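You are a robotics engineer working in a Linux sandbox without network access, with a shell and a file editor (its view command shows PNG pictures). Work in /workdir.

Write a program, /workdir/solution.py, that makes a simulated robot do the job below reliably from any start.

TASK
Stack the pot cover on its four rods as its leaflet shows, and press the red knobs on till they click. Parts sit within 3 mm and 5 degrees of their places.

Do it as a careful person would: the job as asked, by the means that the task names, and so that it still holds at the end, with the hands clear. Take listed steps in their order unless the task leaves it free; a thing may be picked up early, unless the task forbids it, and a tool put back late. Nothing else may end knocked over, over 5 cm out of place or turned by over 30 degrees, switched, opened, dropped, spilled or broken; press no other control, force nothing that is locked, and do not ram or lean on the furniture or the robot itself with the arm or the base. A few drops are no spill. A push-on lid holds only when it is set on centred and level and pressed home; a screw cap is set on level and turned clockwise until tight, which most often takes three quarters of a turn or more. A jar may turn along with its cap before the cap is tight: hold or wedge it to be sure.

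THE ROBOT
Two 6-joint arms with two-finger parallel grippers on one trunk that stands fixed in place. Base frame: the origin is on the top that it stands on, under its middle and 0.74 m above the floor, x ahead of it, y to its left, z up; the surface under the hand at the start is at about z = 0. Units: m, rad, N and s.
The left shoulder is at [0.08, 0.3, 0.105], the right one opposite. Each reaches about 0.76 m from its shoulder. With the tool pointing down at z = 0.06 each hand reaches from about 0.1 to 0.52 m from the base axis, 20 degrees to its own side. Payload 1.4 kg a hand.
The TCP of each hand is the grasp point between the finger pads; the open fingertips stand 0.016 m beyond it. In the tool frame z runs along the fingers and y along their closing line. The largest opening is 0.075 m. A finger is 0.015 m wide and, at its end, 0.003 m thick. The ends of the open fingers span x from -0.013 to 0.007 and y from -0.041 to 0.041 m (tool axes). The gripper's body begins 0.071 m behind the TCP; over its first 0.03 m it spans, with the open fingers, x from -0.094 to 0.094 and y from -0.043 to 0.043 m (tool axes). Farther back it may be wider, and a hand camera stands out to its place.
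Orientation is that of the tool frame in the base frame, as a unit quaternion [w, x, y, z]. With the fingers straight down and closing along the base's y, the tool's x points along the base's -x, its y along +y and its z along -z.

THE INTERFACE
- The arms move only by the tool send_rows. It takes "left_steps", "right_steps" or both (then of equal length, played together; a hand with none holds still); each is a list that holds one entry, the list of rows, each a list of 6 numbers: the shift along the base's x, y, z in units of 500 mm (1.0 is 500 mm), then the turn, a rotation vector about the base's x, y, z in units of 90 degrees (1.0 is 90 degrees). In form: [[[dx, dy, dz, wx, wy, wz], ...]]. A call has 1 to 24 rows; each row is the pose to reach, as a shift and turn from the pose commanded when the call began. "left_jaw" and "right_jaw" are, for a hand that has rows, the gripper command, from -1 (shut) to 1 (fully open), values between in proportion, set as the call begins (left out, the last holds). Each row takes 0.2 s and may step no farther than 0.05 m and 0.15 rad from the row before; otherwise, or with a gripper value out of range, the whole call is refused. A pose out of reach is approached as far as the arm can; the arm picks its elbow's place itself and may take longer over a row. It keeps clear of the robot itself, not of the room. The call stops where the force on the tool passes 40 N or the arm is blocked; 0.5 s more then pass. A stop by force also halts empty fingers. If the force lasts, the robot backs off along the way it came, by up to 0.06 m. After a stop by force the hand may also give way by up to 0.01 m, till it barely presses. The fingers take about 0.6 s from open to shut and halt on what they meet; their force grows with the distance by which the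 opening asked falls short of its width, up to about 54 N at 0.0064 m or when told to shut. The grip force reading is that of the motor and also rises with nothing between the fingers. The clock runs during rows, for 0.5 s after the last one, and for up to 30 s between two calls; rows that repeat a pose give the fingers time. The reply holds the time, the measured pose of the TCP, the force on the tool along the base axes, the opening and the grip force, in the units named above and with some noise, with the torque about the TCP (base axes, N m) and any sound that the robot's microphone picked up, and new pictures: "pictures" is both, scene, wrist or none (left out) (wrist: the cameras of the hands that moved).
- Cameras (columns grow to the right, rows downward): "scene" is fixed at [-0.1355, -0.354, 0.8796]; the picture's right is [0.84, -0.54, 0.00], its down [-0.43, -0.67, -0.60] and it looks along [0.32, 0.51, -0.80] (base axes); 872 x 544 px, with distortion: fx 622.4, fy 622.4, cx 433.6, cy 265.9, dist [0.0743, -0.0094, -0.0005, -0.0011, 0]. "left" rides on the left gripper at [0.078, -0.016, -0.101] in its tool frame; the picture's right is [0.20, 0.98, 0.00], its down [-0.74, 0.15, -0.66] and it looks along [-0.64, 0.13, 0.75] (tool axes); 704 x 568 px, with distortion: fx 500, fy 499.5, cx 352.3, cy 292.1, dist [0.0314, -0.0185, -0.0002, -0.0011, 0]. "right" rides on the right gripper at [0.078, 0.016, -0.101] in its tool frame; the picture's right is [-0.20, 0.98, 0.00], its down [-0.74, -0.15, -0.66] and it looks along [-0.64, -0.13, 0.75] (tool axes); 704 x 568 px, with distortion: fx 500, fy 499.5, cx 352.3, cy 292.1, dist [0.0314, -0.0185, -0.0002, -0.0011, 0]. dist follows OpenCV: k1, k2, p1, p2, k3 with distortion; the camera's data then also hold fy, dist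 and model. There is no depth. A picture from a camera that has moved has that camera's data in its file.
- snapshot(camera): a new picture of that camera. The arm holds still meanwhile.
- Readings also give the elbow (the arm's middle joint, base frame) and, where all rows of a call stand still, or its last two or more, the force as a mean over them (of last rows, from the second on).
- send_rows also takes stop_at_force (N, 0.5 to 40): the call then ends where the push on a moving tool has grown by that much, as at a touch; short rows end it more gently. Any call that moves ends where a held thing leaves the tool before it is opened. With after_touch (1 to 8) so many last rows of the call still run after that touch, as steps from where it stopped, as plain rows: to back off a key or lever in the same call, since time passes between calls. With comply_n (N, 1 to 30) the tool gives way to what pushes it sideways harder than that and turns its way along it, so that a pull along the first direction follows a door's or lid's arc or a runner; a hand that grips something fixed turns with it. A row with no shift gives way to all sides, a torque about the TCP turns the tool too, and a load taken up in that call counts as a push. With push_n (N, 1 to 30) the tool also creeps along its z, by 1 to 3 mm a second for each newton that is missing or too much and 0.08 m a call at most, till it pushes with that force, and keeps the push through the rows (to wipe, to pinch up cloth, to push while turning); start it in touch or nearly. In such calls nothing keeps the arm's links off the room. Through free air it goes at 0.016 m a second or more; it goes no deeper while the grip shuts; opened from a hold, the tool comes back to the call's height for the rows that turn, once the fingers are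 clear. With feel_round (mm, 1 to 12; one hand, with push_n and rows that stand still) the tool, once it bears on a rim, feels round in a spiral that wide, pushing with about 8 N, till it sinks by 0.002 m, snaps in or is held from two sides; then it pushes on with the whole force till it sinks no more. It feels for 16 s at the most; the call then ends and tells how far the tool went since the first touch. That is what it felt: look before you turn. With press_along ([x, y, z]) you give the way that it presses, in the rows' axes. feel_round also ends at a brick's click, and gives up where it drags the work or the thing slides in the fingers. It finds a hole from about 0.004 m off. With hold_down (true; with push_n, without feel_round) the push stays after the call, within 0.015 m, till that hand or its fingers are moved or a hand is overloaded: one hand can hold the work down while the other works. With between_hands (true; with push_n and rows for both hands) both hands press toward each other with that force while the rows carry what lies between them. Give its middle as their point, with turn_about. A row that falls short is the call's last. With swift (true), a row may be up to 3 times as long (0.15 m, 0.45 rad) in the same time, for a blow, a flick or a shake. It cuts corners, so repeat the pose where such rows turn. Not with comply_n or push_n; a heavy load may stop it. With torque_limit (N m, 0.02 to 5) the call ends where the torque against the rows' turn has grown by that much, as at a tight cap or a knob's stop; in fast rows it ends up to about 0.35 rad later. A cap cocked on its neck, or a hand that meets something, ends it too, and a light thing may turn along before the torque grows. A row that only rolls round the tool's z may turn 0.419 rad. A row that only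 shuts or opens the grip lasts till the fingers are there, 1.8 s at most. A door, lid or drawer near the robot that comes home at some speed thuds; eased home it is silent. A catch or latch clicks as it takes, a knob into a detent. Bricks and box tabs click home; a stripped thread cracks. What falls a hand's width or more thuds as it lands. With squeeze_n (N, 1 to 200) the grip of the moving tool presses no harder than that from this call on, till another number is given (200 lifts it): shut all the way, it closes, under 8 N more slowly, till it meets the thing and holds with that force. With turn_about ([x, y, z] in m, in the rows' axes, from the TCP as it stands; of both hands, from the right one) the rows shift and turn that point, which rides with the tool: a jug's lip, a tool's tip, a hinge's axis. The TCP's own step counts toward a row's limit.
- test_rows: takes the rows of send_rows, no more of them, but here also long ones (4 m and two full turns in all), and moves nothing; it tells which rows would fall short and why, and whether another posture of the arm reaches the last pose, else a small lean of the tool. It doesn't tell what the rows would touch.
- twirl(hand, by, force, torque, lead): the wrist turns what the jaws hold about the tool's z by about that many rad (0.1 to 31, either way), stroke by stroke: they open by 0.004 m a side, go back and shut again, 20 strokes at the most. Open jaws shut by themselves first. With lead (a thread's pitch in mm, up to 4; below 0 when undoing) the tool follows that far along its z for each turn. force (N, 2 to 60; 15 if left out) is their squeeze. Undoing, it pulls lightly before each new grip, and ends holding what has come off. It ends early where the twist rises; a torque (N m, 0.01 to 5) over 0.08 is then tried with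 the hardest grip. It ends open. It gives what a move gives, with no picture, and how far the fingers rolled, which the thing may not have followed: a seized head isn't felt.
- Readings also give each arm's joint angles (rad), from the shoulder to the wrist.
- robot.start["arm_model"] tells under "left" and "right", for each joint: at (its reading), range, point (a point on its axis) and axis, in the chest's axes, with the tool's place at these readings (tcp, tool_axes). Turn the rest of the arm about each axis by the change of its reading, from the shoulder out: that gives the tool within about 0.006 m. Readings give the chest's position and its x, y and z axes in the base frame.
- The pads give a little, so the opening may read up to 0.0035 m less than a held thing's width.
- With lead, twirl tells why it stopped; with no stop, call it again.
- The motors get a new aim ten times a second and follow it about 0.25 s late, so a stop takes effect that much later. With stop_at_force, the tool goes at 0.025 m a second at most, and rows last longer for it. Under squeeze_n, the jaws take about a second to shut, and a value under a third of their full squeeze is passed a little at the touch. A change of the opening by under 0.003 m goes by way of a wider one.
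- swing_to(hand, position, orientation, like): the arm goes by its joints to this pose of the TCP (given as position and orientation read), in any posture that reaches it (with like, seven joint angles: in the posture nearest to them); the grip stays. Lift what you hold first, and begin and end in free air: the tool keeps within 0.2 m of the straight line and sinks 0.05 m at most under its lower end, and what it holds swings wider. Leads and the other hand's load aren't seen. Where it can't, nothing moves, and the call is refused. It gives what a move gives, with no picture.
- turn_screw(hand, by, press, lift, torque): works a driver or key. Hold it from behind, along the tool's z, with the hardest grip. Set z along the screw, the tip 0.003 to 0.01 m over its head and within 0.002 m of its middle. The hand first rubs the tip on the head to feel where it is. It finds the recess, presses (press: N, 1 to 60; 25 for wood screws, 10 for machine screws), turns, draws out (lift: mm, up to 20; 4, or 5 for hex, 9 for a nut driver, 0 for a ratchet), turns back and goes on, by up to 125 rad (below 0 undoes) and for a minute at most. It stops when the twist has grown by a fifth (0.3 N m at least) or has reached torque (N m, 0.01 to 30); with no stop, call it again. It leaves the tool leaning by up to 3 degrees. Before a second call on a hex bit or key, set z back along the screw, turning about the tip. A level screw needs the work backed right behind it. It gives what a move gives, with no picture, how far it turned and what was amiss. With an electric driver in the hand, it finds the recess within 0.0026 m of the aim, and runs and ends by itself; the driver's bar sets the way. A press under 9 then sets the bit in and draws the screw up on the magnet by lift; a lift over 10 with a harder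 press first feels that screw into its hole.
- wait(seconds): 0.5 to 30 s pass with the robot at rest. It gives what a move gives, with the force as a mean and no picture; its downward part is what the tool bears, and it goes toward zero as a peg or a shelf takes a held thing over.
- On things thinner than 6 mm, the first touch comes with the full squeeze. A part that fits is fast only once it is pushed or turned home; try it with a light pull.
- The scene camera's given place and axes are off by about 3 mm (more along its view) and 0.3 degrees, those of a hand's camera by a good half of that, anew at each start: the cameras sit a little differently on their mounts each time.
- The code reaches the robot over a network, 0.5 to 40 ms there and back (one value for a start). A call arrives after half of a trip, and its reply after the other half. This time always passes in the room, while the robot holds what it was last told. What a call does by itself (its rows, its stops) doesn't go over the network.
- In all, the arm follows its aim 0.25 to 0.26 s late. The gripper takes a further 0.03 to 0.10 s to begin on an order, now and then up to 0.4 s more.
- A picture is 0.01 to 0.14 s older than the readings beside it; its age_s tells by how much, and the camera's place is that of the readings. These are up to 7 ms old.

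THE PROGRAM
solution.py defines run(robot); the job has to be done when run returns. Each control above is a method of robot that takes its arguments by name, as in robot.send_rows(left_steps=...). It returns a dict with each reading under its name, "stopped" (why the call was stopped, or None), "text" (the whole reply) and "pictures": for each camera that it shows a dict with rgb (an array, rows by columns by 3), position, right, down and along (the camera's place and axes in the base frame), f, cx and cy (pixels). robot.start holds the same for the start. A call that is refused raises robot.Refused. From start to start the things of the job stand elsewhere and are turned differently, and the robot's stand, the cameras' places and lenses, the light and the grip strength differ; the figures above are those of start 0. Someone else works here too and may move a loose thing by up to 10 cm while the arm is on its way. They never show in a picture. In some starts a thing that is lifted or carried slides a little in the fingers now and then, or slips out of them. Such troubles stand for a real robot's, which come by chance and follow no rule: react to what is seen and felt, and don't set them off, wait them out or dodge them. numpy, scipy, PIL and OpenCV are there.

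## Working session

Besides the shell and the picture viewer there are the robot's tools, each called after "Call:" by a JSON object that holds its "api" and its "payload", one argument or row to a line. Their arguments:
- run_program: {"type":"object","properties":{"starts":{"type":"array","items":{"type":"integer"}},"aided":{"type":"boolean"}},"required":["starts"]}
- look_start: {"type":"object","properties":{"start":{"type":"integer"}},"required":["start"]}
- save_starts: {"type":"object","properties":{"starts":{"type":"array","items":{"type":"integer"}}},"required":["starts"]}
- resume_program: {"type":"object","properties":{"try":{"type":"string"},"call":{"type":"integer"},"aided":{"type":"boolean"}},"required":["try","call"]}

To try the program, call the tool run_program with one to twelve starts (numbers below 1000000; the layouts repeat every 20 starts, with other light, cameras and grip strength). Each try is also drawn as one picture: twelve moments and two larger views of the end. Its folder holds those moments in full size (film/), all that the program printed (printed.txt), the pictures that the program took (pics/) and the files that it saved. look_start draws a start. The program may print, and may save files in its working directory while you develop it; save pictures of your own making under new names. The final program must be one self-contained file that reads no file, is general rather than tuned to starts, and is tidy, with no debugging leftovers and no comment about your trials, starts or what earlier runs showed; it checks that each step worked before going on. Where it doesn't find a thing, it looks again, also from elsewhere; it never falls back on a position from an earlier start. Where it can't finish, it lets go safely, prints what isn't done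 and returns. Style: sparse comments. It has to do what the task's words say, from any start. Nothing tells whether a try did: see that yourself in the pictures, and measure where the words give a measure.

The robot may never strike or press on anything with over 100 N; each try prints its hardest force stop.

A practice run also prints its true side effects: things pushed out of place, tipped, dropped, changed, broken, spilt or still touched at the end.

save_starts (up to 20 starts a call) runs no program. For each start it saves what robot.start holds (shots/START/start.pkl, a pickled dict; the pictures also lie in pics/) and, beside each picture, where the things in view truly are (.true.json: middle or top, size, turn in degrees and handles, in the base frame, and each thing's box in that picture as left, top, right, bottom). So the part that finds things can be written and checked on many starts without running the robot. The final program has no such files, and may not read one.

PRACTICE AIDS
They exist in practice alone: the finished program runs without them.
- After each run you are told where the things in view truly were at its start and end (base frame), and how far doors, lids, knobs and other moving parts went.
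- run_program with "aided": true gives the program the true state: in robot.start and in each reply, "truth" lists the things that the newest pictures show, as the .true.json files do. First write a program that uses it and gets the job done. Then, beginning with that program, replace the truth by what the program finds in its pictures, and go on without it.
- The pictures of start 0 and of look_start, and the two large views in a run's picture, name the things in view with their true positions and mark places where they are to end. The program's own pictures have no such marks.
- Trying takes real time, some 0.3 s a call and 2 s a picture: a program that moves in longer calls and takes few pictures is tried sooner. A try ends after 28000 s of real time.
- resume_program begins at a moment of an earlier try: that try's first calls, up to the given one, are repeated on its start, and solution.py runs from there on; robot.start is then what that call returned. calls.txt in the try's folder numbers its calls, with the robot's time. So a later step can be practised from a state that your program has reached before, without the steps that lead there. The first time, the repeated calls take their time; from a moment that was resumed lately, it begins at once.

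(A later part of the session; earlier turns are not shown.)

Call:
{"api": "run_program", "payload": {
  "starts": [34,21,22,23,24,26,29,33],
  "aided": true
}}

```text
start 34: the program ran to its end; ended at 476 s after 261 calls; force stops 0; side effects: none; picture: runs/012_start34/film.png
truly, at the start (base frame, m): yellow slat middle [0.178, 0.096, 0.02], turned -87.0 degrees; yellow slat middle [0.483, -0.487, 0.027], turned 144.0 degrees; blue slat middle [0.358, 0.208, 0.027], turned 162.0 degrees; blue slat middle [0.164, -0.433, 0.022], turned -115.0 degrees; white slat middle [0.421, -0.287, 0.027], turned 1.0 degrees; post knob middle [0.324, -0.007, 0.026], turned 62.0 degrees; post knob middle [0.348, -0.389, 0.026], turned -68.0 degrees; post knob middle [0.156, -0.081, 0.014], turned 103.0 degrees; slat board middle [0.36, -0.15, 0.01], turned -90.0 degrees; pot cover floor middle [0.315, -0.15, 0.071], turned -90.0 degrees; pot cover leaflet middle [0.643, -0.123, 0.133], turned -93.0 degrees
truly, at the end (base frame, m): yellow slat middle [0.378, -0.151, 0.043], turned -90.0 degrees; yellow slat middle [0.25, -0.151, 0.043], turned -91.0 degrees; blue slat middle [0.315, -0.086, 0.073], turned 180.0 degrees; blue slat middle [0.314, -0.215, 0.073], turned 0.0 degrees; white slat middle [0.379, -0.151, 0.103], turned -90.0 degrees; white slat middle [0.25, -0.15, 0.103], turned 90.0 degrees; post knob middle [0.251, -0.086, 0.132], turned 59.0 degrees; post knob middle [0.379, -0.086, 0.132], turned -82.0 degrees; post knob middle [0.251, -0.214, 0.132], turned 45.0 degrees; pot cover floor middle [0.315, -0.15, 0.071], turned -90.0 degrees; slat board middle [0.36, -0.15, 0.01], turned -90.0 degrees
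Trouble: the white slat does not seem to be home.
Trouble: the fingers met something on their way to the knob.
The pot cover is stacked.
real 879 waiting 710 sim 476 calls 261 views 75

start 21: the program ran to its end; ended at 451 s after 237 calls; force stops 0; side effects: none; picture: runs/012_start21/film.png
truly, at the start (base frame, m): yellow slat middle [0.181, 0.12, 0.015], turned -91.0 degrees; yellow slat middle [0.413, -0.538, 0.026], turned 86.0 degrees; blue slat middle [0.432, 0.234, 0.027], turned 90.0 degrees; blue slat middle [0.395, -0.31, 0.027], turned 0.0 degrees; white slat middle [0.269, 0.034, 0.027], turned 85.0 degrees; white slat middle [0.395, -0.375, 0.027], turned 0.0 degrees; post knob middle [0.449, 0.076, 0.026], turned 81.0 degrees; post knob middle [0.207, -0.166, 0.026], turned -95.0 degrees; post knob middle [0.207, -0.32, 0.026], turned 104.0 degrees; post knob middle [0.258, -0.364, 0.026], turned 97.0 degrees; slat board middle [0.36, -0.15, 0.01], turned -90.0 degrees; pot cover floor middle [0.315, -0.15, 0.071], turned -90.0 degrees; pot cover leaflet middle [0.643, -0.091, 0.133], turned -93.0 degrees
truly, at the end (base frame, m): yellow slat middle [0.379, -0.15, 0.043], turned -90.0 degrees; yellow slat middle [0.251, -0.151, 0.043], turned -90.0 degrees; blue slat middle [0.316, -0.086, 0.073], turned 180.0 degrees; blue slat middle [0.316, -0.214, 0.073], turned 0.0 degrees; white slat middle [0.38, -0.151, 0.103], turned -90.0 degrees; white slat middle [0.251, -0.149, 0.103], turned 90.0 degrees; post knob middle [0.251, -0.214, 0.132], turned 48.0 degrees; post knob middle [0.379, -0.214, 0.132], turned 1.0 degrees; post knob middle [0.379, -0.086, 0.132], turned 68.0 degrees; post knob middle [0.251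, -0.086, 0.132], turned -132.0 degrees; pot cover floor middle [0.315, -0.15, 0.071], turned -90.0 degrees; slat board middle [0.36, -0.15, 0.01], turned -90.0 degrees
Trouble: the blue slat is no longer where it was seen.
Trouble: the blue slat is not where it was seen.
The pot cover is stacked.
real 843 waiting 668 sim 450 calls 237 views 71

start 22: the program ran to its end; ended at 579 s after 274 calls; force stops 0; side effects: none; picture: runs/012_start22/film.png
truly, at the start (base frame, m): yellow slat middle [0.477, 0.127, 0.027], turned 89.0 degrees; yellow slat middle [0.395, -0.14, 0.027], turned 0.0 degrees; blue slat middle [0.179, 0.18, 0.015], turned -93.0 degrees; blue slat middle [0.236, -0.025, 0.027], turned -124.0 degrees; white slat middle [0.395, 0.31, 0.027], turned 0.0 degrees; white slat middle [0.395, -0.075, 0.027], turned 0.0 degrees; post knob middle [0.426, 0.146, 0.026], turned -53.0 degrees; post knob middle [0.156, 0.347, 0.014], turned -112.0 degrees; post knob middle [0.241, -0.201, 0.026], turned 105.0 degrees; post knob middle [0.393, -0.22, 0.026], turned 89.0 degrees; slat board middle [0.36, 0.15, 0.01], turned -90.0 degrees; pot cover floor middle [0.315, 0.15, 0.071], turned -90.0 degrees; pot cover leaflet middle [0.65, 0.085, 0.133], turned -90.0 degrees
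truly, at the end (base frame, m): yellow slat middle [0.252, 0.15, 0.043], turned 90.0 degrees; yellow slat middle [0.38, 0.149, 0.043], turned -90.0 degrees; blue slat middle [0.315, 0.086, 0.073], turned 0.0 degrees; blue slat middle [0.316, 0.214, 0.073], turned 0.0 degrees; white slat middle [0.251, 0.149, 0.103], turned -90.0 degrees; white slat middle [0.379, 0.149, 0.103], turned -90.0 degrees; post knob middle [0.426, 0.146, 0.026], turned -53.0 degrees; post knob middle [0.379, 0.213, 0.132], turned -85.0 degrees; post knob middle [0.251, 0.086, 0.132], turned 84.0 degrees; post knob middle [0.379, 0.085, 0.132], turned 146.0 degrees; pot cover floor middle [0.315, 0.15, 0.071], turned -90.0 degrees; slat board middle [0.36, 0.15, 0.01], turned -90.0 degrees
Trouble: the knob is no longer where it was seen.
Trouble: the knob is no longer where it was seen.
Trouble: the knob is no longer where it was seen.
Trouble: the knob is no longer where it was seen.
Trouble: the knob is no longer where it was seen.
Trouble: the knob is no longer where it was seen.
Trouble: the knob is no longer where it was seen.
Trouble: the knob is no longer where it was seen.
Trouble: the knob is no longer where it was seen.
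Trouble: the knob is no longer where it was seen.
Trouble: the knob is no longer where it was seen.
Trouble: the knob is no longer where it was seen.
Trouble: the knob is no longer where it was seen.
Trouble: the knob is no longer where it was seen.
Trouble: the knob is no longer where it was seen.
Not done: still to be put on: knob.
real 1003 waiting 792 sim 579 calls 274 views 92

start 23: the program ran to its end; ended at 411 s after 231 calls; force stops 0; side effects: none; picture: runs/012_start23/film.png
truly, at the start (base frame, m): yellow slat middle [0.395, 0.075, 0.027], turned 0.0 degrees; yellow slat middle [0.395, -0.44, 0.027], turned 0.0 degrees; blue slat middle [0.417, 0.193, 0.027], turned -180.0 degrees; blue slat middle [0.357, -0.536, 0.026], turned 149.0 degrees; white slat middle [0.395, 0.01, 0.027], turned 0.0 degrees; white slat middle [0.432, -0.291, 0.027], turned -25.0 degrees; post knob middle [0.157, 0.026, 0.014], turned -116.0 degrees; post knob middle [0.344, 0.126, 0.026], turned -157.0 degrees; post knob middle [0.177, -0.432, 0.014], turned 171.0 degrees; post knob middle [0.407, -0.391, 0.026], turned -124.0 degrees; pot cover floor middle [0.315, -0.15, 0.071], turned -90.0 degrees; slat board middle [0.36, -0.15, 0.01], turned -90.0 degrees
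truly, at the end (base frame, m): yellow slat middle [0.379, -0.15, 0.043], turned 90.0 degrees; yellow slat middle [0.25, -0.15, 0.043], turned 90.0 degrees; blue slat middle [0.316, -0.086, 0.073], turned 180.0 degrees; blue slat middle [0.314, -0.215, 0.073], turned 180.0 degrees; white slat middle [0.25, -0.15, 0.103], turned -90.0 degrees; white slat middle [0.379, -0.149, 0.103], turned 90.0 degrees; post knob middle [0.251, -0.086, 0.132], turned -94.0 degrees; post knob middle [0.251, -0.214, 0.132], turned 164.0 degrees; post knob middle [0.379, -0.086, 0.132], turned -122.0 degrees; post knob middle [0.379, -0.214, 0.132], turned -91.0 degrees; pot cover floor middle [0.315, -0.15, 0.071], turned -90.0 degrees; slat board middle [0.36, -0.15, 0.01], turned -90.0 degrees
The pot cover is stacked.
real 773 waiting 617 sim 411 calls 231 views 68

start 24: the program ran to its end; ended at 521 s after 293 calls; force stops 0; side effects: none; picture: runs/012_start24/film.png
truly, at the start (base frame, m): yellow slat middle [0.395, 0.175, 0.027], turned 0.0 degrees; yellow slat middle [0.417, -0.442, 0.024], turned 170.0 degrees; blue slat middle [0.401, 0.087, 0.027], turned 21.0 degrees; blue slat middle [0.241, -0.352, 0.027], turned -8.0 degrees; white slat middle [0.401, 0.326, 0.027], turned -146.0 degrees; white slat middle [0.317, -0.202, 0.027], turned 5.0 degrees; post knob middle [0.165, 0.116, 0.014], turned -67.0 degrees; post knob middle [0.155, 0.298, 0.013], turned 155.0 degrees; post knob middle [0.183, -0.203, 0.014], turned -47.0 degrees; post knob middle [0.461, -0.138, 0.026], turned 179.0 degrees; slat board middle [0.36, -0.05, 0.01], turned -90.0 degrees; pot cover floor middle [0.315, -0.05, 0.071], turned -90.0 degrees; pot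 cover leaflet middle [0.638, -0.07, 0.133], turned -89.0 degrees
truly, at the end (base frame, m): yellow slat middle [0.38, -0.049, 0.043], turned -90.0 degrees; yellow slat middle [0.252, -0.051, 0.043], turned -90.0 degrees; blue slat middle [0.315, 0.015, 0.073], turned 0.0 degrees; blue slat middle [0.315, -0.114, 0.073], turned 0.0 degrees; white slat middle [0.379, -0.049, 0.103], turned 90.0 degrees; white slat middle [0.251, -0.05, 0.103], turned 90.0 degrees; post knob middle [0.251, 0.014, 0.132], turned -141.0 degrees; post knob middle [0.379, 0.014, 0.132], turned 102.0 degrees; post knob middle [0.379, -0.114, 0.132], turned 27.0 degrees; post knob middle [0.251, -0.114, 0.132], turned -112.0 degrees; pot cover floor middle [0.315, -0.05, 0.071], turned -90.0 degrees; slat board middle [0.36, -0.05, 0.01], turned -90.0 degrees
Trouble: the yellow slat is not where it was seen.
Trouble: the fingers met something on their way to the knob.
Trouble: the grip missed the knob.
The pot cover is stacked.
real 917 waiting 755 sim 521 calls 293 views 79

start 26: the program ran to its end; ended at 582 s after 297 calls; force stops 0; side effects: none; picture: runs/012_start26/film.png
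truly, at the start (base frame, m): yellow slat middle [0.154, 0.172, 0.014], turned -104.0 degrees; yellow slat middle [0.41, -0.366, 0.027], turned -127.0 degrees; blue slat middle [0.386, 0.116, 0.027], turned 6.0 degrees; blue slat middle [0.168, -0.456, 0.022], turned -119.0 degrees; white slat middle [0.327, -0.009, 0.027], turned -27.0 degrees; white slat middle [0.256, -0.306, 0.027], turned -8.0 degrees; post knob middle [0.326, 0.227, 0.026], turned -34.0 degrees; post knob middle [0.203, -0.057, 0.026], turned -174.0 degrees; post knob middle [0.331, -0.528, 0.026], turned 104.0 degrees; slat board middle [0.36, -0.15, 0.01], turned -90.0 degrees; pot cover floor middle [0.315, -0.15, 0.071], turned -90.0 degrees; pot cover leaflet middle [0.653, -0.15, 0.133], turned -89.0 degrees
truly, at the end (base frame, m): yellow slat middle [0.379, -0.151, 0.043], turned -90.0 degrees; yellow slat middle [0.251, -0.151, 0.043], turned -90.0 degrees; blue slat middle [0.315, -0.215, 0.073], turned 1.0 degrees; blue slat middle [0.314, -0.087, 0.073], turned 0.0 degrees; white slat middle [0.25, -0.152, 0.103], turned 90.0 degrees; white slat middle [0.379, -0.15, 0.103], turned 90.0 degrees; post knob middle [0.251, -0.215, 0.132], turned -1.0 degrees; post knob middle [0.379, -0.214, 0.132], turned -44.0 degrees; post knob middle [0.251, -0.087, 0.132], turned -130.0 degrees; pot cover floor middle [0.315, -0.151, 0.071], turned -90.0 degrees; slat board middle [0.36, -0.15, 0.01], turned -90.0 degrees
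Trouble: the yellow slat has left the fingers.
Trouble: the blue slat has left the fingers.
Trouble: the fingers met something on their way to the knob.
The pot cover is stacked.
real 1008 waiting 816 sim 582 calls 297 views 83

start 29: the program ran to its end; ended at 406 s after 227 calls; force stops 0; side effects: none; picture: runs/012_start29/film.png
truly, at the start (base frame, m): yellow slat middle [0.373, 0.081, 0.027], turned -85.0 degrees; yellow slat middle [0.395, -0.39, 0.027], turned 0.0 degrees; blue slat middle [0.305, 0.27, 0.027], turned -81.0 degrees; blue slat middle [0.464, -0.279, 0.027], turned -91.0 degrees; white slat middle [0.458, -0.03, 0.027], turned -76.0 degrees; white slat middle [0.42, -0.486, 0.026], turned -140.0 degrees; post knob middle [0.445, 0.155, 0.026], turned 129.0 degrees; post knob middle [0.481, 0.229, 0.026], turned 71.0 degrees; post knob middle [0.209, -0.421, 0.026], turned -47.0 degrees; slat board middle [0.36, -0.1, 0.01], turned -90.0 degrees; pot cover floor middle [0.315, -0.1, 0.071], turned -90.0 degrees; pot cover leaflet middle [0.654, -0.088, 0.133], turned -90.0 degrees
truly, at the end (base frame, m): yellow slat middle [0.378, -0.101, 0.043], turned -90.0 degrees; yellow slat middle [0.25, -0.101, 0.043], turned 90.0 degrees; blue slat middle [0.315, -0.036, 0.073], turned 0.0 degrees; blue slat middle [0.315, -0.165, 0.073], turned -180.0 degrees; white slat middle [0.378, -0.1, 0.103], turned -90.0 degrees; white slat middle [0.25, -0.101, 0.103], turned -90.0 degrees; post knob middle [0.251, -0.164, 0.132], turned 69.0 degrees; post knob middle [0.379, -0.036, 0.132], turned 15.0 degrees; post knob middle [0.379, -0.164, 0.132], turned -48.0 degrees; post knob middle [0.251, -0.036, 0.132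], turned 21.0 degrees; pot cover floor middle [0.315, -0.1, 0.071], turned -90.0 degrees; slat board middle [0.36, -0.1, 0.01], turned -90.0 degrees
The pot cover is stacked.
real 776 waiting 629 sim 406 calls 227 views 68

start 33: the program ran to its end; ended at 450 s after 248 calls; force stops 0; side effects: none; picture: runs/012_start33/film.png
truly, at the start (base frame, m): yellow slat middle [0.395, 0.075, 0.027], turned 0.0 degrees; yellow slat middle [0.209, -0.303, 0.027], turned -2.0 degrees; blue slat middle [0.179, 0.158, 0.015], turned -88.0 degrees; blue slat middle [0.296, -0.473, 0.027], turned -157.0 degrees; white slat middle [0.395, 0.01, 0.027], turned 0.0 degrees; white slat middle [0.485, -0.457, 0.027], turned 160.0 degrees; post knob middle [0.161, 0.012, 0.014], turned 43.0 degrees; post knob middle [0.462, -0.078, 0.026], turned 12.0 degrees; post knob middle [0.439, -0.13, 0.026], turned -103.0 degrees; post knob middle [0.168, -0.193, 0.014], turned 129.0 degrees; slat board middle [0.36, -0.15, 0.01], turned -90.0 degrees; pot cover floor middle [0.315, -0.15, 0.071], turned -90.0 degrees; pot cover leaflet middle [0.647, -0.098, 0.133], turned -92.0 degrees
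truly, at the end (base frame, m): yellow slat middle [0.25, -0.15, 0.043], turned 90.0 degrees; yellow slat middle [0.378, -0.151, 0.043], turned 90.0 degrees; blue slat middle [0.314, -0.086, 0.073], turned -180.0 degrees; blue slat middle [0.314, -0.215, 0.073], turned -180.0 degrees; white slat middle [0.25, -0.15, 0.103], turned 90.0 degrees; white slat middle [0.378, -0.151, 0.103], turned -90.0 degrees; post knob middle [0.251, -0.086, 0.132], turned 72.0 degrees; post knob middle [0.379, -0.086, 0.132], turned -3.0 degrees; post knob middle [0.251, -0.214, 0.132], turned -136.0 degrees; post knob middle [0.379, -0.214, 0.132], turned -111.0 degrees; pot cover floor middle [0.315, -0.15, 0.071], turned -90.0 degrees; slat board middle [0.36, -0.15, 0.01], turned -90.0 degrees
Trouble: the knob is no longer where it was seen.
The pot cover is stacked.
real 818 waiting 650 sim 450 calls 248 views 73
```

```bash
cd /workdir; grep -n "rescue\|red \[ *42\|search" runs/012_start22/trace.txt | cut -c1-170 | head -24; grep -B4 -m3 "TROUBLE" runs/012_start22/trace.txt | cut -c1-170; tail -12 runs/012_start22/trace.txt | cut -c1-170
```

```text
6:[4 t=5]     found red [424.6 142.7  25.4] yaw -0 tilt 0 m 0.83 s 0.50 new
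14:[4 t=5]     found red [424.1 142.1  25.7] yaw -0 tilt 0 m 0.83 s 0.50 [-0.5 -0.6  0.3]
23:[6 t=16]     found red [424.1 142.6  25.7] yaw 0 tilt 0 m 0.78 s 1.59 [-0.1  0.5  0.1]
31:[11 t=39]     found red [423.  143.1  25.7] yaw -0 tilt 0 m 0.68 s 1.45 [-1.   0.5 -0. ]
33:[13 t=48]     found red [424.3 142.7  25.5] yaw 0 tilt 0 m 0.89 s 1.40 [ 1.2 -0.5 -0.2]
38:[16 t=59]     found red [424.4 143.3  25.5] yaw -0 tilt 0 m 0.78 s 0.45 [ 0.2  0.6 -0. ]
48:[22 t=84]     found red [424.1 142.6  25.5] yaw -0 tilt 0 m 0.83 s 0.69 [-0.1 -0.1 -0. ]
58:[29 t=111]     found red [424.  142.9  25.3] yaw -0 tilt 0 m 0.72 s 2.14 [-0.3  0.2 -0.3]
224:[170 t=366] plan ('left', 'red [424.  142.9  25.3] yaw -0 tilt 0 m 0.72 s 2.14', 'seat', 'lean', 10, array([-2.7,  0. ,  5.6]), 1.1, array([248.9,  82.8, 131.3]))
226:[172 t=370]     found red [423.9 142.2  25.5] yaw 0 tilt 0 m 0.81 s 1.62 [-0.1 -0.7  0.2]
227:[172 t=370] plan ('left', 'red [423.9 142.2  25.5] yaw 0 tilt 0 m 0.81 s 1.62', 'seat', 'lean', 10, array([-2.7,  0. ,  5.6]), 1.6, array([248.9,  82.8, 131.3]))
281:[216 t=434] plan ('left', 'red [423.9 142.2  25.5] yaw 0 tilt 0 m 0.81 s 1.62', 'seat', 'lean', 10, array([-2.7,  0. ,  5.6]), 5.6, array([249.1, 210.8, 131.3]))
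283:[219 t=443]     found red [423.9 142.4  25.7] yaw 0 tilt 0 m 0.79 s 1.62 [-0.   0.2  0.3]
284:[219 t=443] plan ('left', 'red [423.9 142.4  25.7] yaw 0 tilt 0 m 0.79 s 1.62', 'seat', 'lean', 10, array([-2.7,  0. ,  5.6]), 4.2, array([249.1, 210.8, 131.3]))
288:[221 t=448] plan ('left', 'red [423.9 142.4  25.7] yaw 0 tilt 0 m 0.79 s 1.62', 'seat', 'lean', 10, array([-2.7,  0. ,  5.6]), 7.2, array([249.1, 210.8, 131.3]))
290:[223 t=453]     found red [424.1 143.3  25.5] yaw 0 tilt 0 m 0.79 s 1.61 [ 0.2  0.9 -0.2]
291:[223 t=453] plan ('left', 'red [424.1 143.3  25.5] yaw 0 tilt 0 m 0.79 s 1.61', 'seat', 'lean', 10, array([-2.7,  0. ,  5.6]), 7.2, array([249.1, 210.8, 131.3]))
295:[225 t=458] plan ('left', 'red [424.1 143.3  25.5] yaw 0 tilt 0 m 0.79 s 1.61', 'seat', 'lean', 10, array([-2.7,  0. ,  5.6]), 10.2, array([249.1, 210.8, 131.3]))
297:[227 t=463]     found red [424.1 143.5  25.3] yaw 0 tilt 0 m 0.80 s 1.62 [ 0.   0.2 -0.2]
298:[227 t=463] plan ('left', 'red [424.1 143.5  25.3] yaw 0 tilt 0 m 0.80 s 1.62', 'seat', 'lean', 10, array([-2.7,  0. ,  5.6]), 10.3, array([249.1, 210.8, 131.3]))
302:[229 t=468] plan ('left', 'red [424.1 143.5  25.3] yaw 0 tilt 0 m 0.80 s 1.62', 'seat', 'lean', 10, array([-2.7,  0. ,  5.6]), 13.3, array([249.1, 210.8, 131.3]))
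304:[231 t=472]     found red [424.1 143.6  25.5] yaw 0 tilt 0 m 0.81 s 1.62 [-0.   0.1  0.2]
305:[231 t=472] plan ('left', 'red [424.1 143.6  25.5] yaw 0 tilt 0 m 0.81 s 1.62', 'relay', 'lean', 0, array([-2. ,  0. ,  8.5]), 8.0, array([370. , 300. ,  25.5]))
309:[233 t=478] plan ('left', 'red [424.1 143.6  25.5] yaw 0 tilt 0 m 0.81 s 1.62', 'relay', 'lean', 0, array([-2. ,  0. ,  8.5]), 11.0, array([370. , 300. ,  25.5]))
[172 t=370]     found red [423.9 142.2  25.5] yaw 0 tilt 0 m 0.81 s 1.62 [-0.1 -0.7  0.2]
[172 t=370] plan ('left', 'red [423.9 142.2  25.5] yaw 0 tilt 0 m 0.81 s 1.62', 'seat', 'lean', 10, array([-2.7,  0. ,  5.6]), 1.6, array([248.9,  82.8, 131.3]))
[174 t=375]   look 51 left False 0 [0. 0. 0. 0. 0. 0.]
[174 t=375]   pre-grasp 0 0 [0. 0. 0. 0. 0. 0.]
[174 t=375] TROUBLE the knob is no longer where it was seen
--
[219 t=443]     found red [423.9 142.4  25.7] yaw 0 tilt 0 m 0.79 s 1.62 [-0.   0.2  0.3]
[219 t=443] plan ('left', 'red [423.9 142.4  25.7] yaw 0 tilt 0 m 0.79 s 1.62', 'seat', 'lean', 10, array([-2.7,  0. ,  5.6]), 4.2, array([249.1, 210.8, 131.3]))
[221 t=448]   look 65 left False 0 [0. 0. 0. 0. 0. 0.]
[221 t=448]   pre-grasp 0 0 [0. 0. 0. 0. 0. 0.]
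[221 t=448] TROUBLE the knob is no longer where it was seen
--
[223 t=453]     found red [424.1 143.3  25.5] yaw 0 tilt 0 m 0.79 s 1.61 [ 0.2  0.9 -0.2]
[223 t=453] plan ('left', 'red [424.1 143.3  25.5] yaw 0 tilt 0 m 0.79 s 1.61', 'seat', 'lean', 10, array([-2.7,  0. ,  5.6]), 7.2, array([249.1, 210.8, 131.3]))
[225 t=458]   look 67 left False 0 [0. 0. 0. 0. 0. 0.]
[225 t=458]   pre-grasp 0 0 [0. 0. 0. 0. 0. 0.]
[225 t=458] TROUBLE the knob is no longer where it was seen
[267 t=562]     found red [424.  143.8  25.3] yaw 0 tilt 0 m 0.80 s 1.62 [-0.1 -0.  -0.2]
[267 t=562] plan ('left', 'red [424.  143.8  25.3] yaw 0 tilt 0 m 0.80 s 1.62', 'seat', 'lean', 10, array([-2.7,  0. ,  5.6]), 37.1, array([249.1, 210.8, 131.3]))
[269 t=567]   look 89 left False 0 [0. 0. 0. 0. 0. 0.]
[269 t=567]   pre-grasp 0 0 [0. 0. 0. 0. 0. 0.]
[269 t=567] TROUBLE the knob is no longer where it was seen
[269 t=567] plan ('left', 'red [424.  143.8  25.3] yaw 0 tilt 0 m 0.80 s 1.62', 'seat', 'lean', 10, array([-2.7,  0. ,  5.6]), 40.1, array([249.1, 210.8, 131.3]))
[271 t=571]   look 90 left True 0.74 [-0.  -0.   0.1  0.4  0.5 -0.6]
[271 t=571]     found red [423.9 143.6  25.5] yaw 0 tilt 0 m 0.83 s 1.62 [-0.1 -0.2  0.2]
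[271 t=571] plan ('left', 'red [423.9 143.6  25.5] yaw 0 tilt 0 m 0.83 s 1.62', 'seat', 'lean', 10, array([-2.7,  0. ,  5.6]), 39.9, array([249.1, 210.8, 131.3]))
[273 t=576]   look 91 left False 0 [0. 0. 0. 0. 0. 0.]
[273 t=576]   pre-grasp 0 0 [0. 0. 0. 0. 0. 0.]
[273 t=576] TROUBLE the knob is no longer where it was seen
```

```bash
cd /workdir/dev && python3 d.py 012_start22 "[50,51]" 2 0.8; for r in 34 24 26 33 21; do echo == $r; grep -B9 -A3 "TROUBLE" ../runs/012_start$r/trace.txt | grep -v "    found" | cut -c1-165; done | head -150
```

```text
== 34
[124 t=260]   look 36 right True 0.81 [-0.   0.1  0.1  0.7 -0.4  0.5]
[126 t=261]   in hand 0.852 0.5298 [-0.  -0.   0.1  0.  -0.5 -0.1]
[126 t=261]   look 37 right True 0.79 [-0.1  0.2  0.   0.5  0.2  1.4]
[126 t=261]   settle [-0.8  0.  -0.7  4.5 -2.8  4.5]
[127 t=262]   settle [ 0.1 -0.2 -0.4  1.1  2.2 -4.4]
[128 t=264]   ease [ 0.   1.  -0.1  1.3  2.2 -4.3] [1.8 1.2 0.7]
[129 t=265]   ease [ 0.1  0.1 -1.  -3.6  1.1  2.2] [2.4 2.4 6.6]
[132 t=269]   look 38 right True 0.75 [-0.   0.   0.   0.8 -0.4  0.1]
[132 t=269]   on rods 0.8065 0.5197 1.0 [ -1.1   0.1   3.4  -4.3 -13.4  -1.4]
[132 t=269] TROUBLE the white slat does not seem to be home
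[134 t=271]   look 39 right True 0.67 [ 0.2  0.3 -0.   1.5  1.1  0.2]
[134 t=271]   on rods 0.8558 0.8766 0.9650655 [-0.9 -0.3  0.8  1.8 -3.3  2.3]
[134 t=271] plan ('right', 'white [438.9  24.   27. ] yaw 59 tilt 0 m 0.86 s 0.62', 'seat', 'lean', 14, array([-1.8,  0. , 13.7]), 2.3, array([ 378.5, -150.7,  102.8
--
[214 t=389] plan ('right', 'red [ 152.6 -219.3   13.3] yaw -75 tilt 92 m 0.80 s 2.21', 'relay', 'lean', 60, array([-5.5,  0. ,  7.5]), 2.3, array([ 400. , -330. ,   
[216 t=392]   look 65 right False 0 [0. 0. 0. 0. 0. 0.]
[216 t=392]   pre-grasp 0.6563 1.0 [ 0.2  0.3 -0.4  1.3  1.   2.6]
[216 t=392]   settle [  1.3   0.5 -13.3   4.1  -5.3   2.1]
[217 t=392]   settle [-0.3  0.4 -0.5 -7.1 -1.1  6.2]
[218 t=393]    NOTE: right hand out of reach, approached as far as the arm can: row 1 (row 1: the arm would meet the robot's body; short by 0.003 m and 0.0 rad)
[218 t=393]   ease [ -0.2   0.8 -27.6   1.5   3.7  -2.1] [ 0.5 -1.1  1.5]
[219 t=394]    NOTE: right hand out of reach, approached as far as the arm can: row 1 (row 1: the arm would meet the robot's body; short by 0.008 m and 0.0 rad)
[219 t=394]   ease [ -0.1   0.7 -26.4   0.5   4.   -2.1] [0.5 1.6 0.8]
[219 t=394] TROUBLE the fingers met something on their way to the knob
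[220 t=396]    NOTE: right hand out of reach, approached as far as the arm can: row 6 (row 6: joint 4 at its end (1 is at the shoulder); short by 0.009 m and 0.0 rad
[220 t=396]   short [ 1.2 -0.1 43.5 -0.5 -3.  -0.9]
[221 t=397] plan ('left', 'red [ 152.6 -219.3   13.3] yaw -75 tilt 92 m 0.80 s 2.21', 'relay', 'lean', -50, array([1.1, 0. , 6.9]), 2.8, array([250. ,  30. ,  27.6])
== 24
[25 t=78]   look 7 right True 0.72 [-1.1  0.5  0.2  2.  -4.7  1.8]
[25 t=78] plan ('right', 'yellow [ 416.6 -441.5   23.9] yaw 170 tilt 19 m 0.82 s 0.48', 'seat', 'lean', 19, array([-1.1,  0. , 13.5]), 0.5, array([251. , -48.7,  42.
[27 t=86]   look 8 right False 0 [0. 0. 0. 0. 0. 0.]
[27 t=86]   forget yellow [ 416.6 -441.5   23.9] yaw 170 tilt 19 m 0.82 s 0.48
[27 t=86] TROUBLE the yellow slat is not where it was seen
[27 t=86] plan ('right', 'yellow [ 435.3 -497.    15.2] yaw -0 tilt 0 m 0.80 s 1.18', 'seat', 'lean', 19, array([-1.1,  0. , 13.5]), 0.5, array([251. , -48.7,  42.8]
[29 t=93]   look 9 right False 0 [0. 0. 0. 0. 0. 0.]
--
[223 t=399] plan ('right', 'red [159.4 305.4  12.9] yaw 66 tilt 95 m 0.78 s 1.76', 'relay', 'lean', -50, array([ 1.1,  0. , 18.4]), 7.9, array([ 340. , -210. ,   27.
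[225 t=402]   look 64 right False 0 [0. 0. 0. 0. 0. 0.]
[225 t=402]   pre-grasp 0.6217 0.8214 [-3.1  0.1 -1.7 -1.3  0.5  1.6]
[225 t=402]   settle [-10.1   0.3 -13.3  -3.7   2.8  -2.6]
[226 t=403]   settle [-1.6  0.6 -1.3 -0.7  1.4 -2.9]
[227 t=404]   settle [-1.2  0.6 -1.3 -0.7  1.4 -3.9]
[228 t=404]    NOTE: right hand out of reach, approached as far as the arm can: row 1 (row 1: the arm would meet the other arm; short by 0.009 m and 0.0 rad)
[228 t=404]   ease [-15.8   6.6 -29.   -1.    0.6  -4. ] [0.4 0.6 0.8]
[228 t=404] TROUBLE the fingers met something on their way to the knob
[229 t=406]   short [19.5 -7.3 28.9  4.7 -5.8  4.5]
[230 t=407] plan ('left', 'red [159.4 305.4  12.9] yaw 66 tilt 95 m 0.78 s 1.76', 'relay', 'lean', 70, array([-5.8,  0. , 19.6]), 8.9, array([340. , 120. ,  29.1]))
[234 t=420]   look 65 left False 0 [0. 0. 0. 0. 0. 0.]
--
[234 t=420] plan ('left', 'red [154.5 300.6  12.8] yaw 64 tilt 97 m 0.53 s 2.02', 'relay', 'lean', 70, array([-5.8,  0. , 19.6]), 8.5, array([340. , 120. ,  29.1]))
[236 t=423]   look 66 left False 0 [0. 0. 0. 0. 0. 0.]
[236 t=423]   pre-grasp 0.5064 1.0 [ 0.   0.4  0.2 -1.9  1.2 -1.5]
[236 t=423]   settle [ -6.8   3.4 -10.8   0.3   1.2   0.9]
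[237 t=424]   settle [-0.9 -1.6  0.3 -0.6 -2.   4.6]
[238 t=424]   settle [ 0.6  0.5  0.9 -3.5 -3.8 -1.2]
[239 t=426]   ease [-0.7  1.  -3.3  4.3  6.7  3.7] [ 7.9 -2.6  7.3]
[239 t=426]   at grasp [-0.7  1.  -3.3  4.3  6.7  3.7]
[240 t=427]   gripped 0.0 [ 1.   0.2 -2.8  0.3  0.8 -2.5] [ 2.04 -0.15  3.98]
[241 t=428] TROUBLE the grip missed the knob
[242 t=430] plan ('left', 'red [154.5 300.6  12.8] yaw 64 tilt 97 m 0.53 s 2.02', 'relay', 'lean', 70, array([-5.8,  0. , 19.6]), 11.5, array([340. , 120. ,  29.1]))
[244 t=432]   look 67 left False 0 [0. 0. 0. 0. 0. 0.]
== 26
[62 t=154] plan ('right', 'yellow [143.2 116.3  14.8] yaw 76 tilt 0 m 0.89 s 1.79', 'seat', 'lean', 24, array([-0.3,  0. , 13.2]), 0.3, array([ 376.1, -144.4,   42.8
[64 t=159]   look 18 right False 0 [0. 0. 0. 0. 0. 0.]
[64 t=159]   pre-grasp 0.7797 0.5 [-0.9  0.8  0.   1.   1.4  2.4]
[64 t=159]   settle [ -0.7   2.  -11.5   4.3  -0.6  -2.2]
[65 t=160]   settle [ 0.1 -1.  -2.7 -0.  -1.3 -2.5]
[66 t=162]   ease [ 0.4  0.3 -0.2 -2.5  0.7 -1.8] [ 1.2 -0.6  0.5]
[66 t=162]   at grasp [ 0.4  0.3 -0.2 -2.5  0.7 -1.8]
[67 t=163]   gripped 0.0273 [-0.5  1.3  1.2 -0.5  1.4  3.1] [ 0.17 -0.72  0.53]
[69 t=167]    stopped: stopped in row 7 (right hand): the held thing left the tool; the commanded pose is now the measured one
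[69 t=167] TROUBLE the yellow slat has left the fingers
--
[115 t=264] plan ('right', 'blue [ 166.7 -451.7   22.6] yaw 61 tilt 7 m 0.77 s 1.77', 'seat', 'lean', 14, array([-4.,  0.,  5.]), -0.4, array([ 312.3, -208.6,   72.8
[117 t=269]   look 31 right False 0 [0. 0. 0. 0. 0. 0.]
[117 t=269]   pre-grasp 0.8674 0.5724 [  0.6  -0.    0.5  -8.6 -18.4   1.2]
[117 t=269]   settle [  0.2   0.2 -15.5  -2.1   2.7  -0.7]
[118 t=269]   settle [ 1.   0.2  0.9  3.   0.  -0.9]
[119 t=271]   ease [ 0.8 -0.9  0.8  0.5  0.1 -3.1] [ 0.5 -1.3  1.5]
[119 t=271]   at grasp [ 0.8 -0.9  0.8  0.5  0.1 -3.1]
[120 t=273]   gripped 0.0273 [ 1.  -0.8  0.8 -0.1  0.6 -1.2] [0.19 0.33 0.18]
[121 t=275]    stopped: stopped in row 5 (right hand): the held thing left the tool; the commanded pose is now the measured one
[121 t=275] TROUBLE the blue slat has left the fingers
[121 t=275] plan ('right', 'blue [382.4 122.3  27.1] yaw 6 tilt 0 m 0.85 s 1.10', 'seat', 'lean', 40, array([ 1.8,  0. , 11.9]), 0.6, array([ 312.3, -208.6,   72.8])
[123 t=282]   look 32 right False 0 [0. 0. 0. 0. 0. 0.]
--
[246 t=499] plan ('right', 'red [ 200.4 -204.1   25.5] yaw -0 tilt 0 m 0.75 s 2.34', 'seat', 'lean', -20, array([-0.6,  0. ,  5.7]), 1.7, array([ 248.3, -208.8,  131
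[248 t=503]   look 70 right True 0.69 [-0.1  0.3  0.1 -0.   0.5  0.8]
[248 t=503]   pre-grasp 0.7537 1.0 [ 0.   1.   0.4 -0.2  3.2 -0.1]
[248 t=503]   settle [  0.1   0.6 -12.3   2.8   0.3  -4.1]
[249 t=503]   settle [-0.2  1.3 -0.5 -1.3  2.4  4.6]
[250 t=505]    NOTE: right hand out of reach, approached as far as the arm can: row 4 (row 4: the arm would meet the robot's body; short by 0.006 m and 0.0 rad)
[250 t=505]   ease [-1.  -0.3 -6.8 -2.2  2.6  6.5] [-0.4 -1.2  0. ]
[251 t=506]    NOTE: right hand out of reach, approached as far as the arm can: row 1 (row 1: the arm would meet the robot's body; short by 0.007 m and 0.0 rad)
[251 t=506]   ease [-1.  -0.2 -6.8 -2.2  2.6  6.5] [-0.6 -0.9  0.3]
[251 t=506] TROUBLE the fingers met something on their way to the knob
[252 t=508]   short [ 1.6 -0.  11.2  0.  -1.2 -3.2]
[253 t=508] plan ('right', 'red [323.7 233.4  25.6] yaw -0 tilt 0 m 0.91 s 0.60', 'seat', 'lean', 40, array([-4.6,  0. ,  9.4]), 1.9, array([375.8, -80.4, 131.3]))
[256 t=518]   look 71 right False 0 [0. 0. 0. 0. 0. 0.]
== 33
[222 t=413]   settle [-0.3  0.3 -1.1 -0.9  2.2 -0.1]
[225 t=415]   look 64 right True 0.47 [-0.1 -0.  -0.  -0.1  0.6  0.2]
[225 t=415]   on rods 0.8838 1.0 1.0 [-0.5  0.8  0.6  4.   0.2  0. ]
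[225 t=415] plan ('right', 'red [ 434.8 -131.9   25.7] yaw -0 tilt 0 m 0.75 s 1.84', 'seat', 'lean', 10, array([-2.7,  0. ,  8.6]), 1.0, array([ 246.5, -215.9,  131.
[227 t=419]   look 65 right True 0.72 [ 0.1 -0.  -0.1  0.2 -0.5 -0.1]
[227 t=419] plan ('right', 'red [ 434.9 -131.4   25.4] yaw -0 tilt 0 m 0.82 s 1.61', 'seat', 'lean', 10, array([-2.7,  0. ,  8.6]), 1.2, array([ 246.5, -215.9,  131.
[229 t=423]   look 66 right False 0 [0. 0. 0. 0. 0. 0.]
[229 t=423]   pre-grasp 0 0 [0. 0. 0. 0. 0. 0.]
[229 t=423] TROUBLE the knob is no longer where it was seen
[229 t=423] plan ('right', 'red [ 434.9 -131.4   25.4] yaw -0 tilt 0 m 0.82 s 1.61', 'seat', 'lean', -10, array([-1.3,  0. ,  5.6]), 2.8, array([ 246.5, -215.9,  131
[231 t=427]   look 67 right True 0.68 [-0.  -0.  -0.  -0.3  0.4  0.4]
== 21
[67 t=170]   look 19 right True 0.71 [ 0.2 -0.2 -0.  -0.7  0.5 -0.6]
[67 t=170]   on rods 0.8457 0.3117 1.0 [-0.2  0.   0.9  0.6 -2.5  7.6]
[67 t=170] plan ('right', 'blue [ 398.2 -304.8   27.2] yaw 1 tilt 0 m 0.79 s 1.07', 'seat', 'lean', 19, array([-4.,  0.,  5.]), -0.5, array([ 317.7, -209.1,   72.8])
[69 t=175]   look 20 right True 0.72 [-0.1  0.2 -0.1  3.5  2.   0.1]
[69 t=175] plan ('right', 'blue [ 398.1 -305.    26.9] yaw 0 tilt 0 m 0.85 s 1.82', 'seat', 'lean', 19, array([-4.,  0.,  5.]), -0.5, array([ 317.7, -209.1,   72.8])
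[71 t=180]   look 21 right False 0 [0. 0. 0. 0. 0. 0.]
[71 t=180]   pre-grasp 0.0368 0.5263 [-0.2 -0.3 -0.4  0.7  2.6 -3.4]
[71 t=180] TROUBLE the blue slat is no longer where it was seen
[71 t=180] plan ('left', 'blue [435.1 243.1  26.6] yaw 90 tilt 8 m 0.73 s 0.43', 'seat', 'lean', 31, array([-4.,  0.,  5.]), 1.5, array([317.2, -81.1,  72.8]))
[74 t=189]   look 22 left True 0.83 [ 0.   0.7 -1.3 -4.4 -1.4  3.6]
--
[88 t=216]   ease [ 0.  -0.7 -1.4  5.4  2.7  1.4] [ 0.2 -0.5  1.4]
[89 t=218]   ease [-0.3  0.  -0.3 -3.8  1.4  1.5] [0.2 0.5 1.2]
[92 t=222]   look 27 left False 0.41 [0. 0. 0. 0. 0. 0.]
[92 t=222]   on rods 0.8817 0.3289 1.0 [ 0.2  1.7  1.  -6.2 -3.2  2.8]
[92 t=222] plan ('right', 'blue [ 398.1 -305.    26.9] yaw 0 tilt 0 m 0.85 s 1.82', 'seat', 'lean', 40, array([ 1.8,  0. , 11.9]), 2.7, array([ 317.7, -209.1,   72.8
[95 t=229]   look 28 right True 0.68 [ 0.1 -0.2 -0.1 -0.3  0.6 -0.6]
[95 t=229]   forget blue [ 398.1 -305.    26.9] yaw 0 tilt 0 m 0.85 s 0.50
[95 t=229] TROUBLE the blue slat is not where it was seen
[95 t=229] plan ('right', 'blue [ 363.5 -252.6   26.8] yaw 177 tilt 0 m 0.89 s 0.74', 'seat', 'lean', 19, array([-1.1,  0. , 13.5]), 1.7, array([ 317.7, -209.1,   72
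[97 t=233]   look 29 right True 0.75 [ 0.1 -0.4  0.  -0.8  0.7 -1. ]
```

View /tmp/m.png

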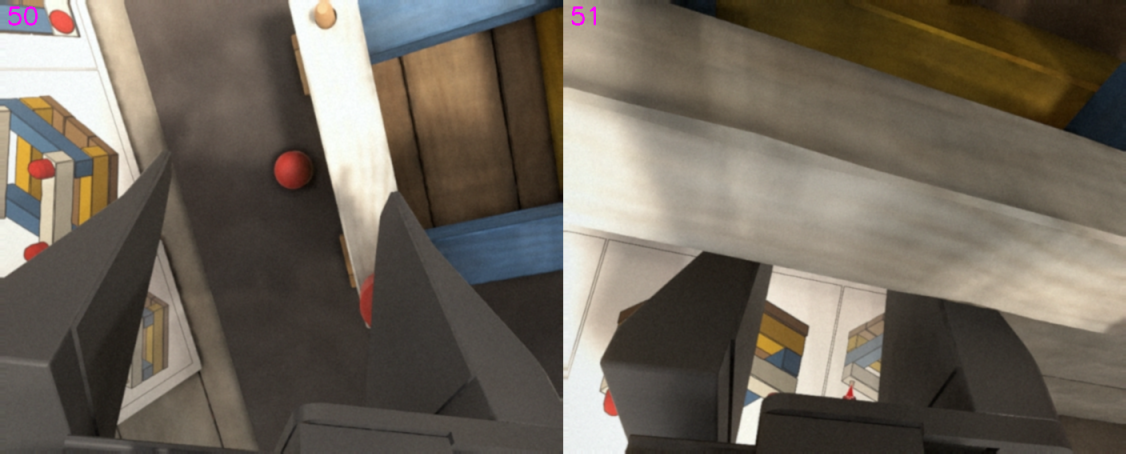

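```bash
cd /workdir/dev && sed -n '/^\[241 /,$p' ../runs/012_start24/trace.txt | grep -v "settle" | cut -c1-165 | head -48; cat ../src/20_kin.py | sed -n 1,70p
```

```text
[241 t=428] TROUBLE the grip missed the knob
[242 t=430] plan ('left', 'red [154.5 300.6  12.8] yaw 64 tilt 97 m 0.53 s 2.02', 'relay', 'lean', 70, array([-5.8,  0. , 19.6]), 11.5, array([340. , 120. ,  29.1]))
[244 t=432]   look 67 left False 0 [0. 0. 0. 0. 0. 0.]
[244 t=432]     found red [132.  318.1  12.9] yaw 43 tilt 92 m 0.72 s 2.22 [-22.5  17.4   0. ]
[244 t=432] plan ('left', 'red [132.  318.1  12.9] yaw 43 tilt 92 m 0.72 s 2.22', 'relay', 'lean', -120, array([ 1.5,  0. , 23. ]), 7.7, array([250. , 150. ,  25.5])
[247 t=442]   look 68 left False 0 [0. 0. 0. 0. 0. 0.]
[247 t=442]   pre-grasp 0.7664 1.0 [ 0.2 -2.   0.  -7.8  5.6 -1.4]
[249 t=445]   ease [ 1.7  0.4 -0.1  5.6 -1.6 -6.3] [ 0.6 -0.5  1.6]
[249 t=445]   at grasp [ 1.7  0.4 -0.1  5.6 -1.6 -6.3]
[250 t=446]   gripped 0.0232 [ 2.2 -0.2 -0.6  5.7 -2.7 -1.4] [-0.42 -0.55  0.48]
[253 t=450]   in hand 0.8524 0.5893 [ 1.1 -0.3 -0.5  0.  55.4 -0.1]
[253 t=450]   look 69 left False 0 [0. 0. 0. 0. 0. 0.]
[255 t=453]   ease [-0.3  1.1 -0.   1.4 -2.2  3.3] [1.5 1.3 2.1]
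[257 t=456] plan ('right', 'red [250.  150.   25.5] yaw 12 tilt 90 m 0.72 s 0.40', 'relay', 'lean', -40, array([0.6, 0. , 6.4]), 2.4, array([280. , 120. ,  25.5]))
[260 t=465]   look 70 right True 0.68 [ 0.  -0.  -0.3 -1.5  0.8 -0.1]
[260 t=465]     found red [253.7 149.9  25.1] yaw 64 tilt 92 m 0.82 s 2.54 [ 3.7 -0.1 -0.4]
[260 t=465] plan ('right', 'red [253.7 149.9  25.1] yaw 64 tilt 92 m 0.82 s 2.54', 'relay', 'lean', -50, array([1.1, 0. , 6.9]), 1.9, array([280. , 120. ,  27.6]))
[262 t=469]   look 71 right True 0.96 [ 0.3  0.  -0.2 -1.5 -1.  -0.5]
[262 t=469]   pre-grasp 0.7375 1.0 [-0.1  0.2 -0.2 -3.7  2.2 -3.9]
[264 t=471]   ease [ 0.1  0.3 -1.1  2.7 -0.9 -0.3] [ 0.  -0.6  2.3]
[264 t=471]   at grasp [ 0.1  0.3 -1.1  2.7 -0.9 -0.3]
[265 t=472]   gripped 0.024 [ 1.2  0.5  0.4 -0.2  4.4 -6.1] [1.2  2.45 1.11]
[269 t=481]   in hand 0.7112 0.5893 [ 0.2  0.2 -0.7 -0.1 44.5 -0.1]
[269 t=481]   look 72 right False 0 [0. 0. 0. 0. 0. 0.]
[271 t=485]   ease [-0.1 -0.1 -0.8  1.3  8.9 -3.1] [-0.8 -6.2  1.2]
[273 t=488] plan ('right', 'red [280.  120.   25.5] yaw 180 tilt 0 m 0.82 s 0.40', 'seat', 'lean', 30, array([-4.,  0.,  9.]), 0.8, array([379.1,  15. , 131.3]))
[275 t=495]   look 73 right True 0.45 [ 0.  -0.1 -0.   0.1  0.5 -0.1]
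[275 t=495]     found red [276.6 120.6  25.4] yaw 0 tilt 0 m 0.82 s 2.66 [-3.4  0.6 -0.1]
[275 t=495] plan ('right', 'red [276.6 120.6  25.4] yaw 0 tilt 0 m 0.82 s 2.66', 'seat', 'lean', 30, array([-4.,  0.,  9.]), 0.8, array([379.1,  15. , 131.3]))
[277 t=498]   look 74 right False 0 [0. 0. 0. 0. 0. 0.]
[277 t=498]   pre-grasp 0.7573 1.0 [-1.8  0.6  1.1  1.2 -0.2  0. ]
[279 t=501]   ease [-0.   1.4 -3.3 -2.6  5.3  1.8] [0.2 0.7 1.3]
[279 t=501]   at grasp [-0.   1.4 -3.3 -2.6  5.3  1.8]
[280 t=502]   gripped 0.024 [ 0.3  1.9 -2.6 -0.7  4.6  1.8] [-0.71 -1.61  0.2 ]
[283 t=507]   in hand 0.891 0.5714 [-1.   0.1  2.4 -0.2 -4.7  0.1]
[283 t=507]   look 75 right True 0.85 [ 0.1 -0.1  0.  -0.9 -1.4 -0.5]
[285 t=510]   in hand 0.881 0.5714 [-1.  -0.3  1.4  0.1 13.  -0. ]
[285 t=510]   look 76 right True 0.86 [ 0.1 -0.1 -0.  -0.7 -1.2 -0.5]
[287 t=511]   in hand 0.8637 0.5714 [-1.  -0.2  1.4 -0.  28.3  0. ]
[287 t=511]   look 77 right False 0 [0. 0. 0. 0. 0. 0.]
[289 t=514]    sound: heard snap
[289 t=514]   ease [ 0.6  0.5 -0.9  3.3 -0.7  5.8] [2.6 1.9 0.3]
[292 t=517]   look 78 right True 0.81 [ 0.2 -0.   0.1  0.3 -1.9 -0.6]
[292 t=517]   on rods 0.8256 1.0 1.0 [ 0.2  0.1  1.4  2.8 -7.6  0. ]
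# ---------------------------------------------------------------- kinematics

DOWN = np.diag([-1.0, 1.0, -1.0, 1.0])


class Chain:
    """One arm as its motors know it: heading, three pitches, a sideways lean and a roll."""

    def __init__(self, model, chest):
        used = [0, 1, 3, 4, 5, 6]
        at = np.array(model['at'])[used]
        point = np.array(model['point'])[used] + chest
        way = np.sign(model['axis'][0][2])
        self.sign = np.array([way, 1, 1, 1, -way, -way])
        self.zero = np.array([0, 0, 0, 0, np.pi / 2, 0])
        self.used = used
        self.limits = np.sort((np.array(model['range'])[used].T - self.zero) * self.sign, 0)
        q = (at - self.zero) * self.sign
        self.base = np.r_[point[0, :2], point[1, 2]]
        ahead = np.array([np.cos(q[0]), np.sin(q[0]), 0])
        self.offset = (point[1] - self.base) @ ahead
        fore = point[3] - point[2]
        self.bend = np.arctan2(fore @ ahead, fore[2]) - q[1] - q[2]
        pitch = q[1:4].sum()
        neck = (point[4] - point[3]) @ (np.sin(pitch) * ahead + np.cos(pitch) * Z)
        self.lengths = np.array([np.linalg.norm(point[2] - point[1]), np.linalg.norm(fore), neck])
        self.tip = np.zeros(3)
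        self.tip = carry(inv(self.pose(q)), [np.array(model['tcp']) + chest])[0]

    def angles(self, reading):
        return (np.array(reading)[self.used] - self.zero) * self.sign

    def joints(self, q):
        """Places of the shoulder, the elbow and the two wrist joints."""
        pitch = np.cumsum(q[..., 1:4], -1) + [0, self.bend, 0]
        start = np.zeros(q.shape[:-1] + (1,))
        out = self.offset + np.cumsum(np.concatenate([start, self.lengths * np.sin(pitch)], -1), -1)
        up = np.cumsum(np.concatenate([start, self.lengths * np.cos(pitch)], -1), -1)
        return self.base + np.stack([out * np.cos(q[..., :1]), out * np.sin(q[..., :1]), up], -1)

    def pose(self, q):
        T = (about(Z, q[..., 0]) @ about(Y, q[..., 1:4].sum(-1) - np.pi)
             @ about(X, q[..., 4]) @ about(Z, q[..., 5]) @ DOWN)
        T[..., :3, 3] = self.joints(q)[..., 3, :] + T[..., :3, :3] @ self.tip
        return T

    def solve(self, T):
        """Joint angles for the poses, and the room left to the nearest limit (below 0: none)."""
        wrist = T[..., :3, 3] - T[..., :3, :3] @ self.tip - self.base
        heading = np.arctan2(wrist[..., 1], wrist[..., 0])
        local = about(Z, -heading) @ T @ DOWN
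        up = local[..., :3, 2]
        lean = -np.arcsin(np.clip(up[..., 1], -1, 1))
        pitch = np.arctan2(up[..., 0], up[..., 2]) + np.pi
        roll = np.arctan2(local[..., 1, 0], local[..., 1, 1])
        a, b, c = self.lengths
        radius = np.hypot(wrist[..., 0], wrist[..., 1])
        out = radius - self.offset - c * np.sin(pitch)
        high = wrist[..., 2] - c * np.cos(pitch)
        elbow = np.arccos(np.clip((out ** 2 + high ** 2 - a * a - b * b) / (2 * a * b), -1, 1))
        shoulder = np.arctan2(out, high) - np.arctan2(b * np.sin(elbow), a + b * np.cos(elbow))
        q = np.stack([heading, shoulder, elbow - self.bend,
                      pitch - shoulder - elbow + self.bend, lean, roll], -1)
        room = np.minimum(q - self.limits[0], self.limits[1] - q).min(-1)
        return q, np.minimum.reduce([room, (elbow - 0.45) / 2, 2.5 - elbow, (radius - 0.08) * 5])


class Calibration:
    """Maps joint readings to the true tool pose: zero errors, flex, the stand, the camera's mount."""
```

```bash
cd /workdir/dev && python3 d.py 012_start24 "[63,64,65,66,67,68]" 3 0.6
```

```text
(no output)
```

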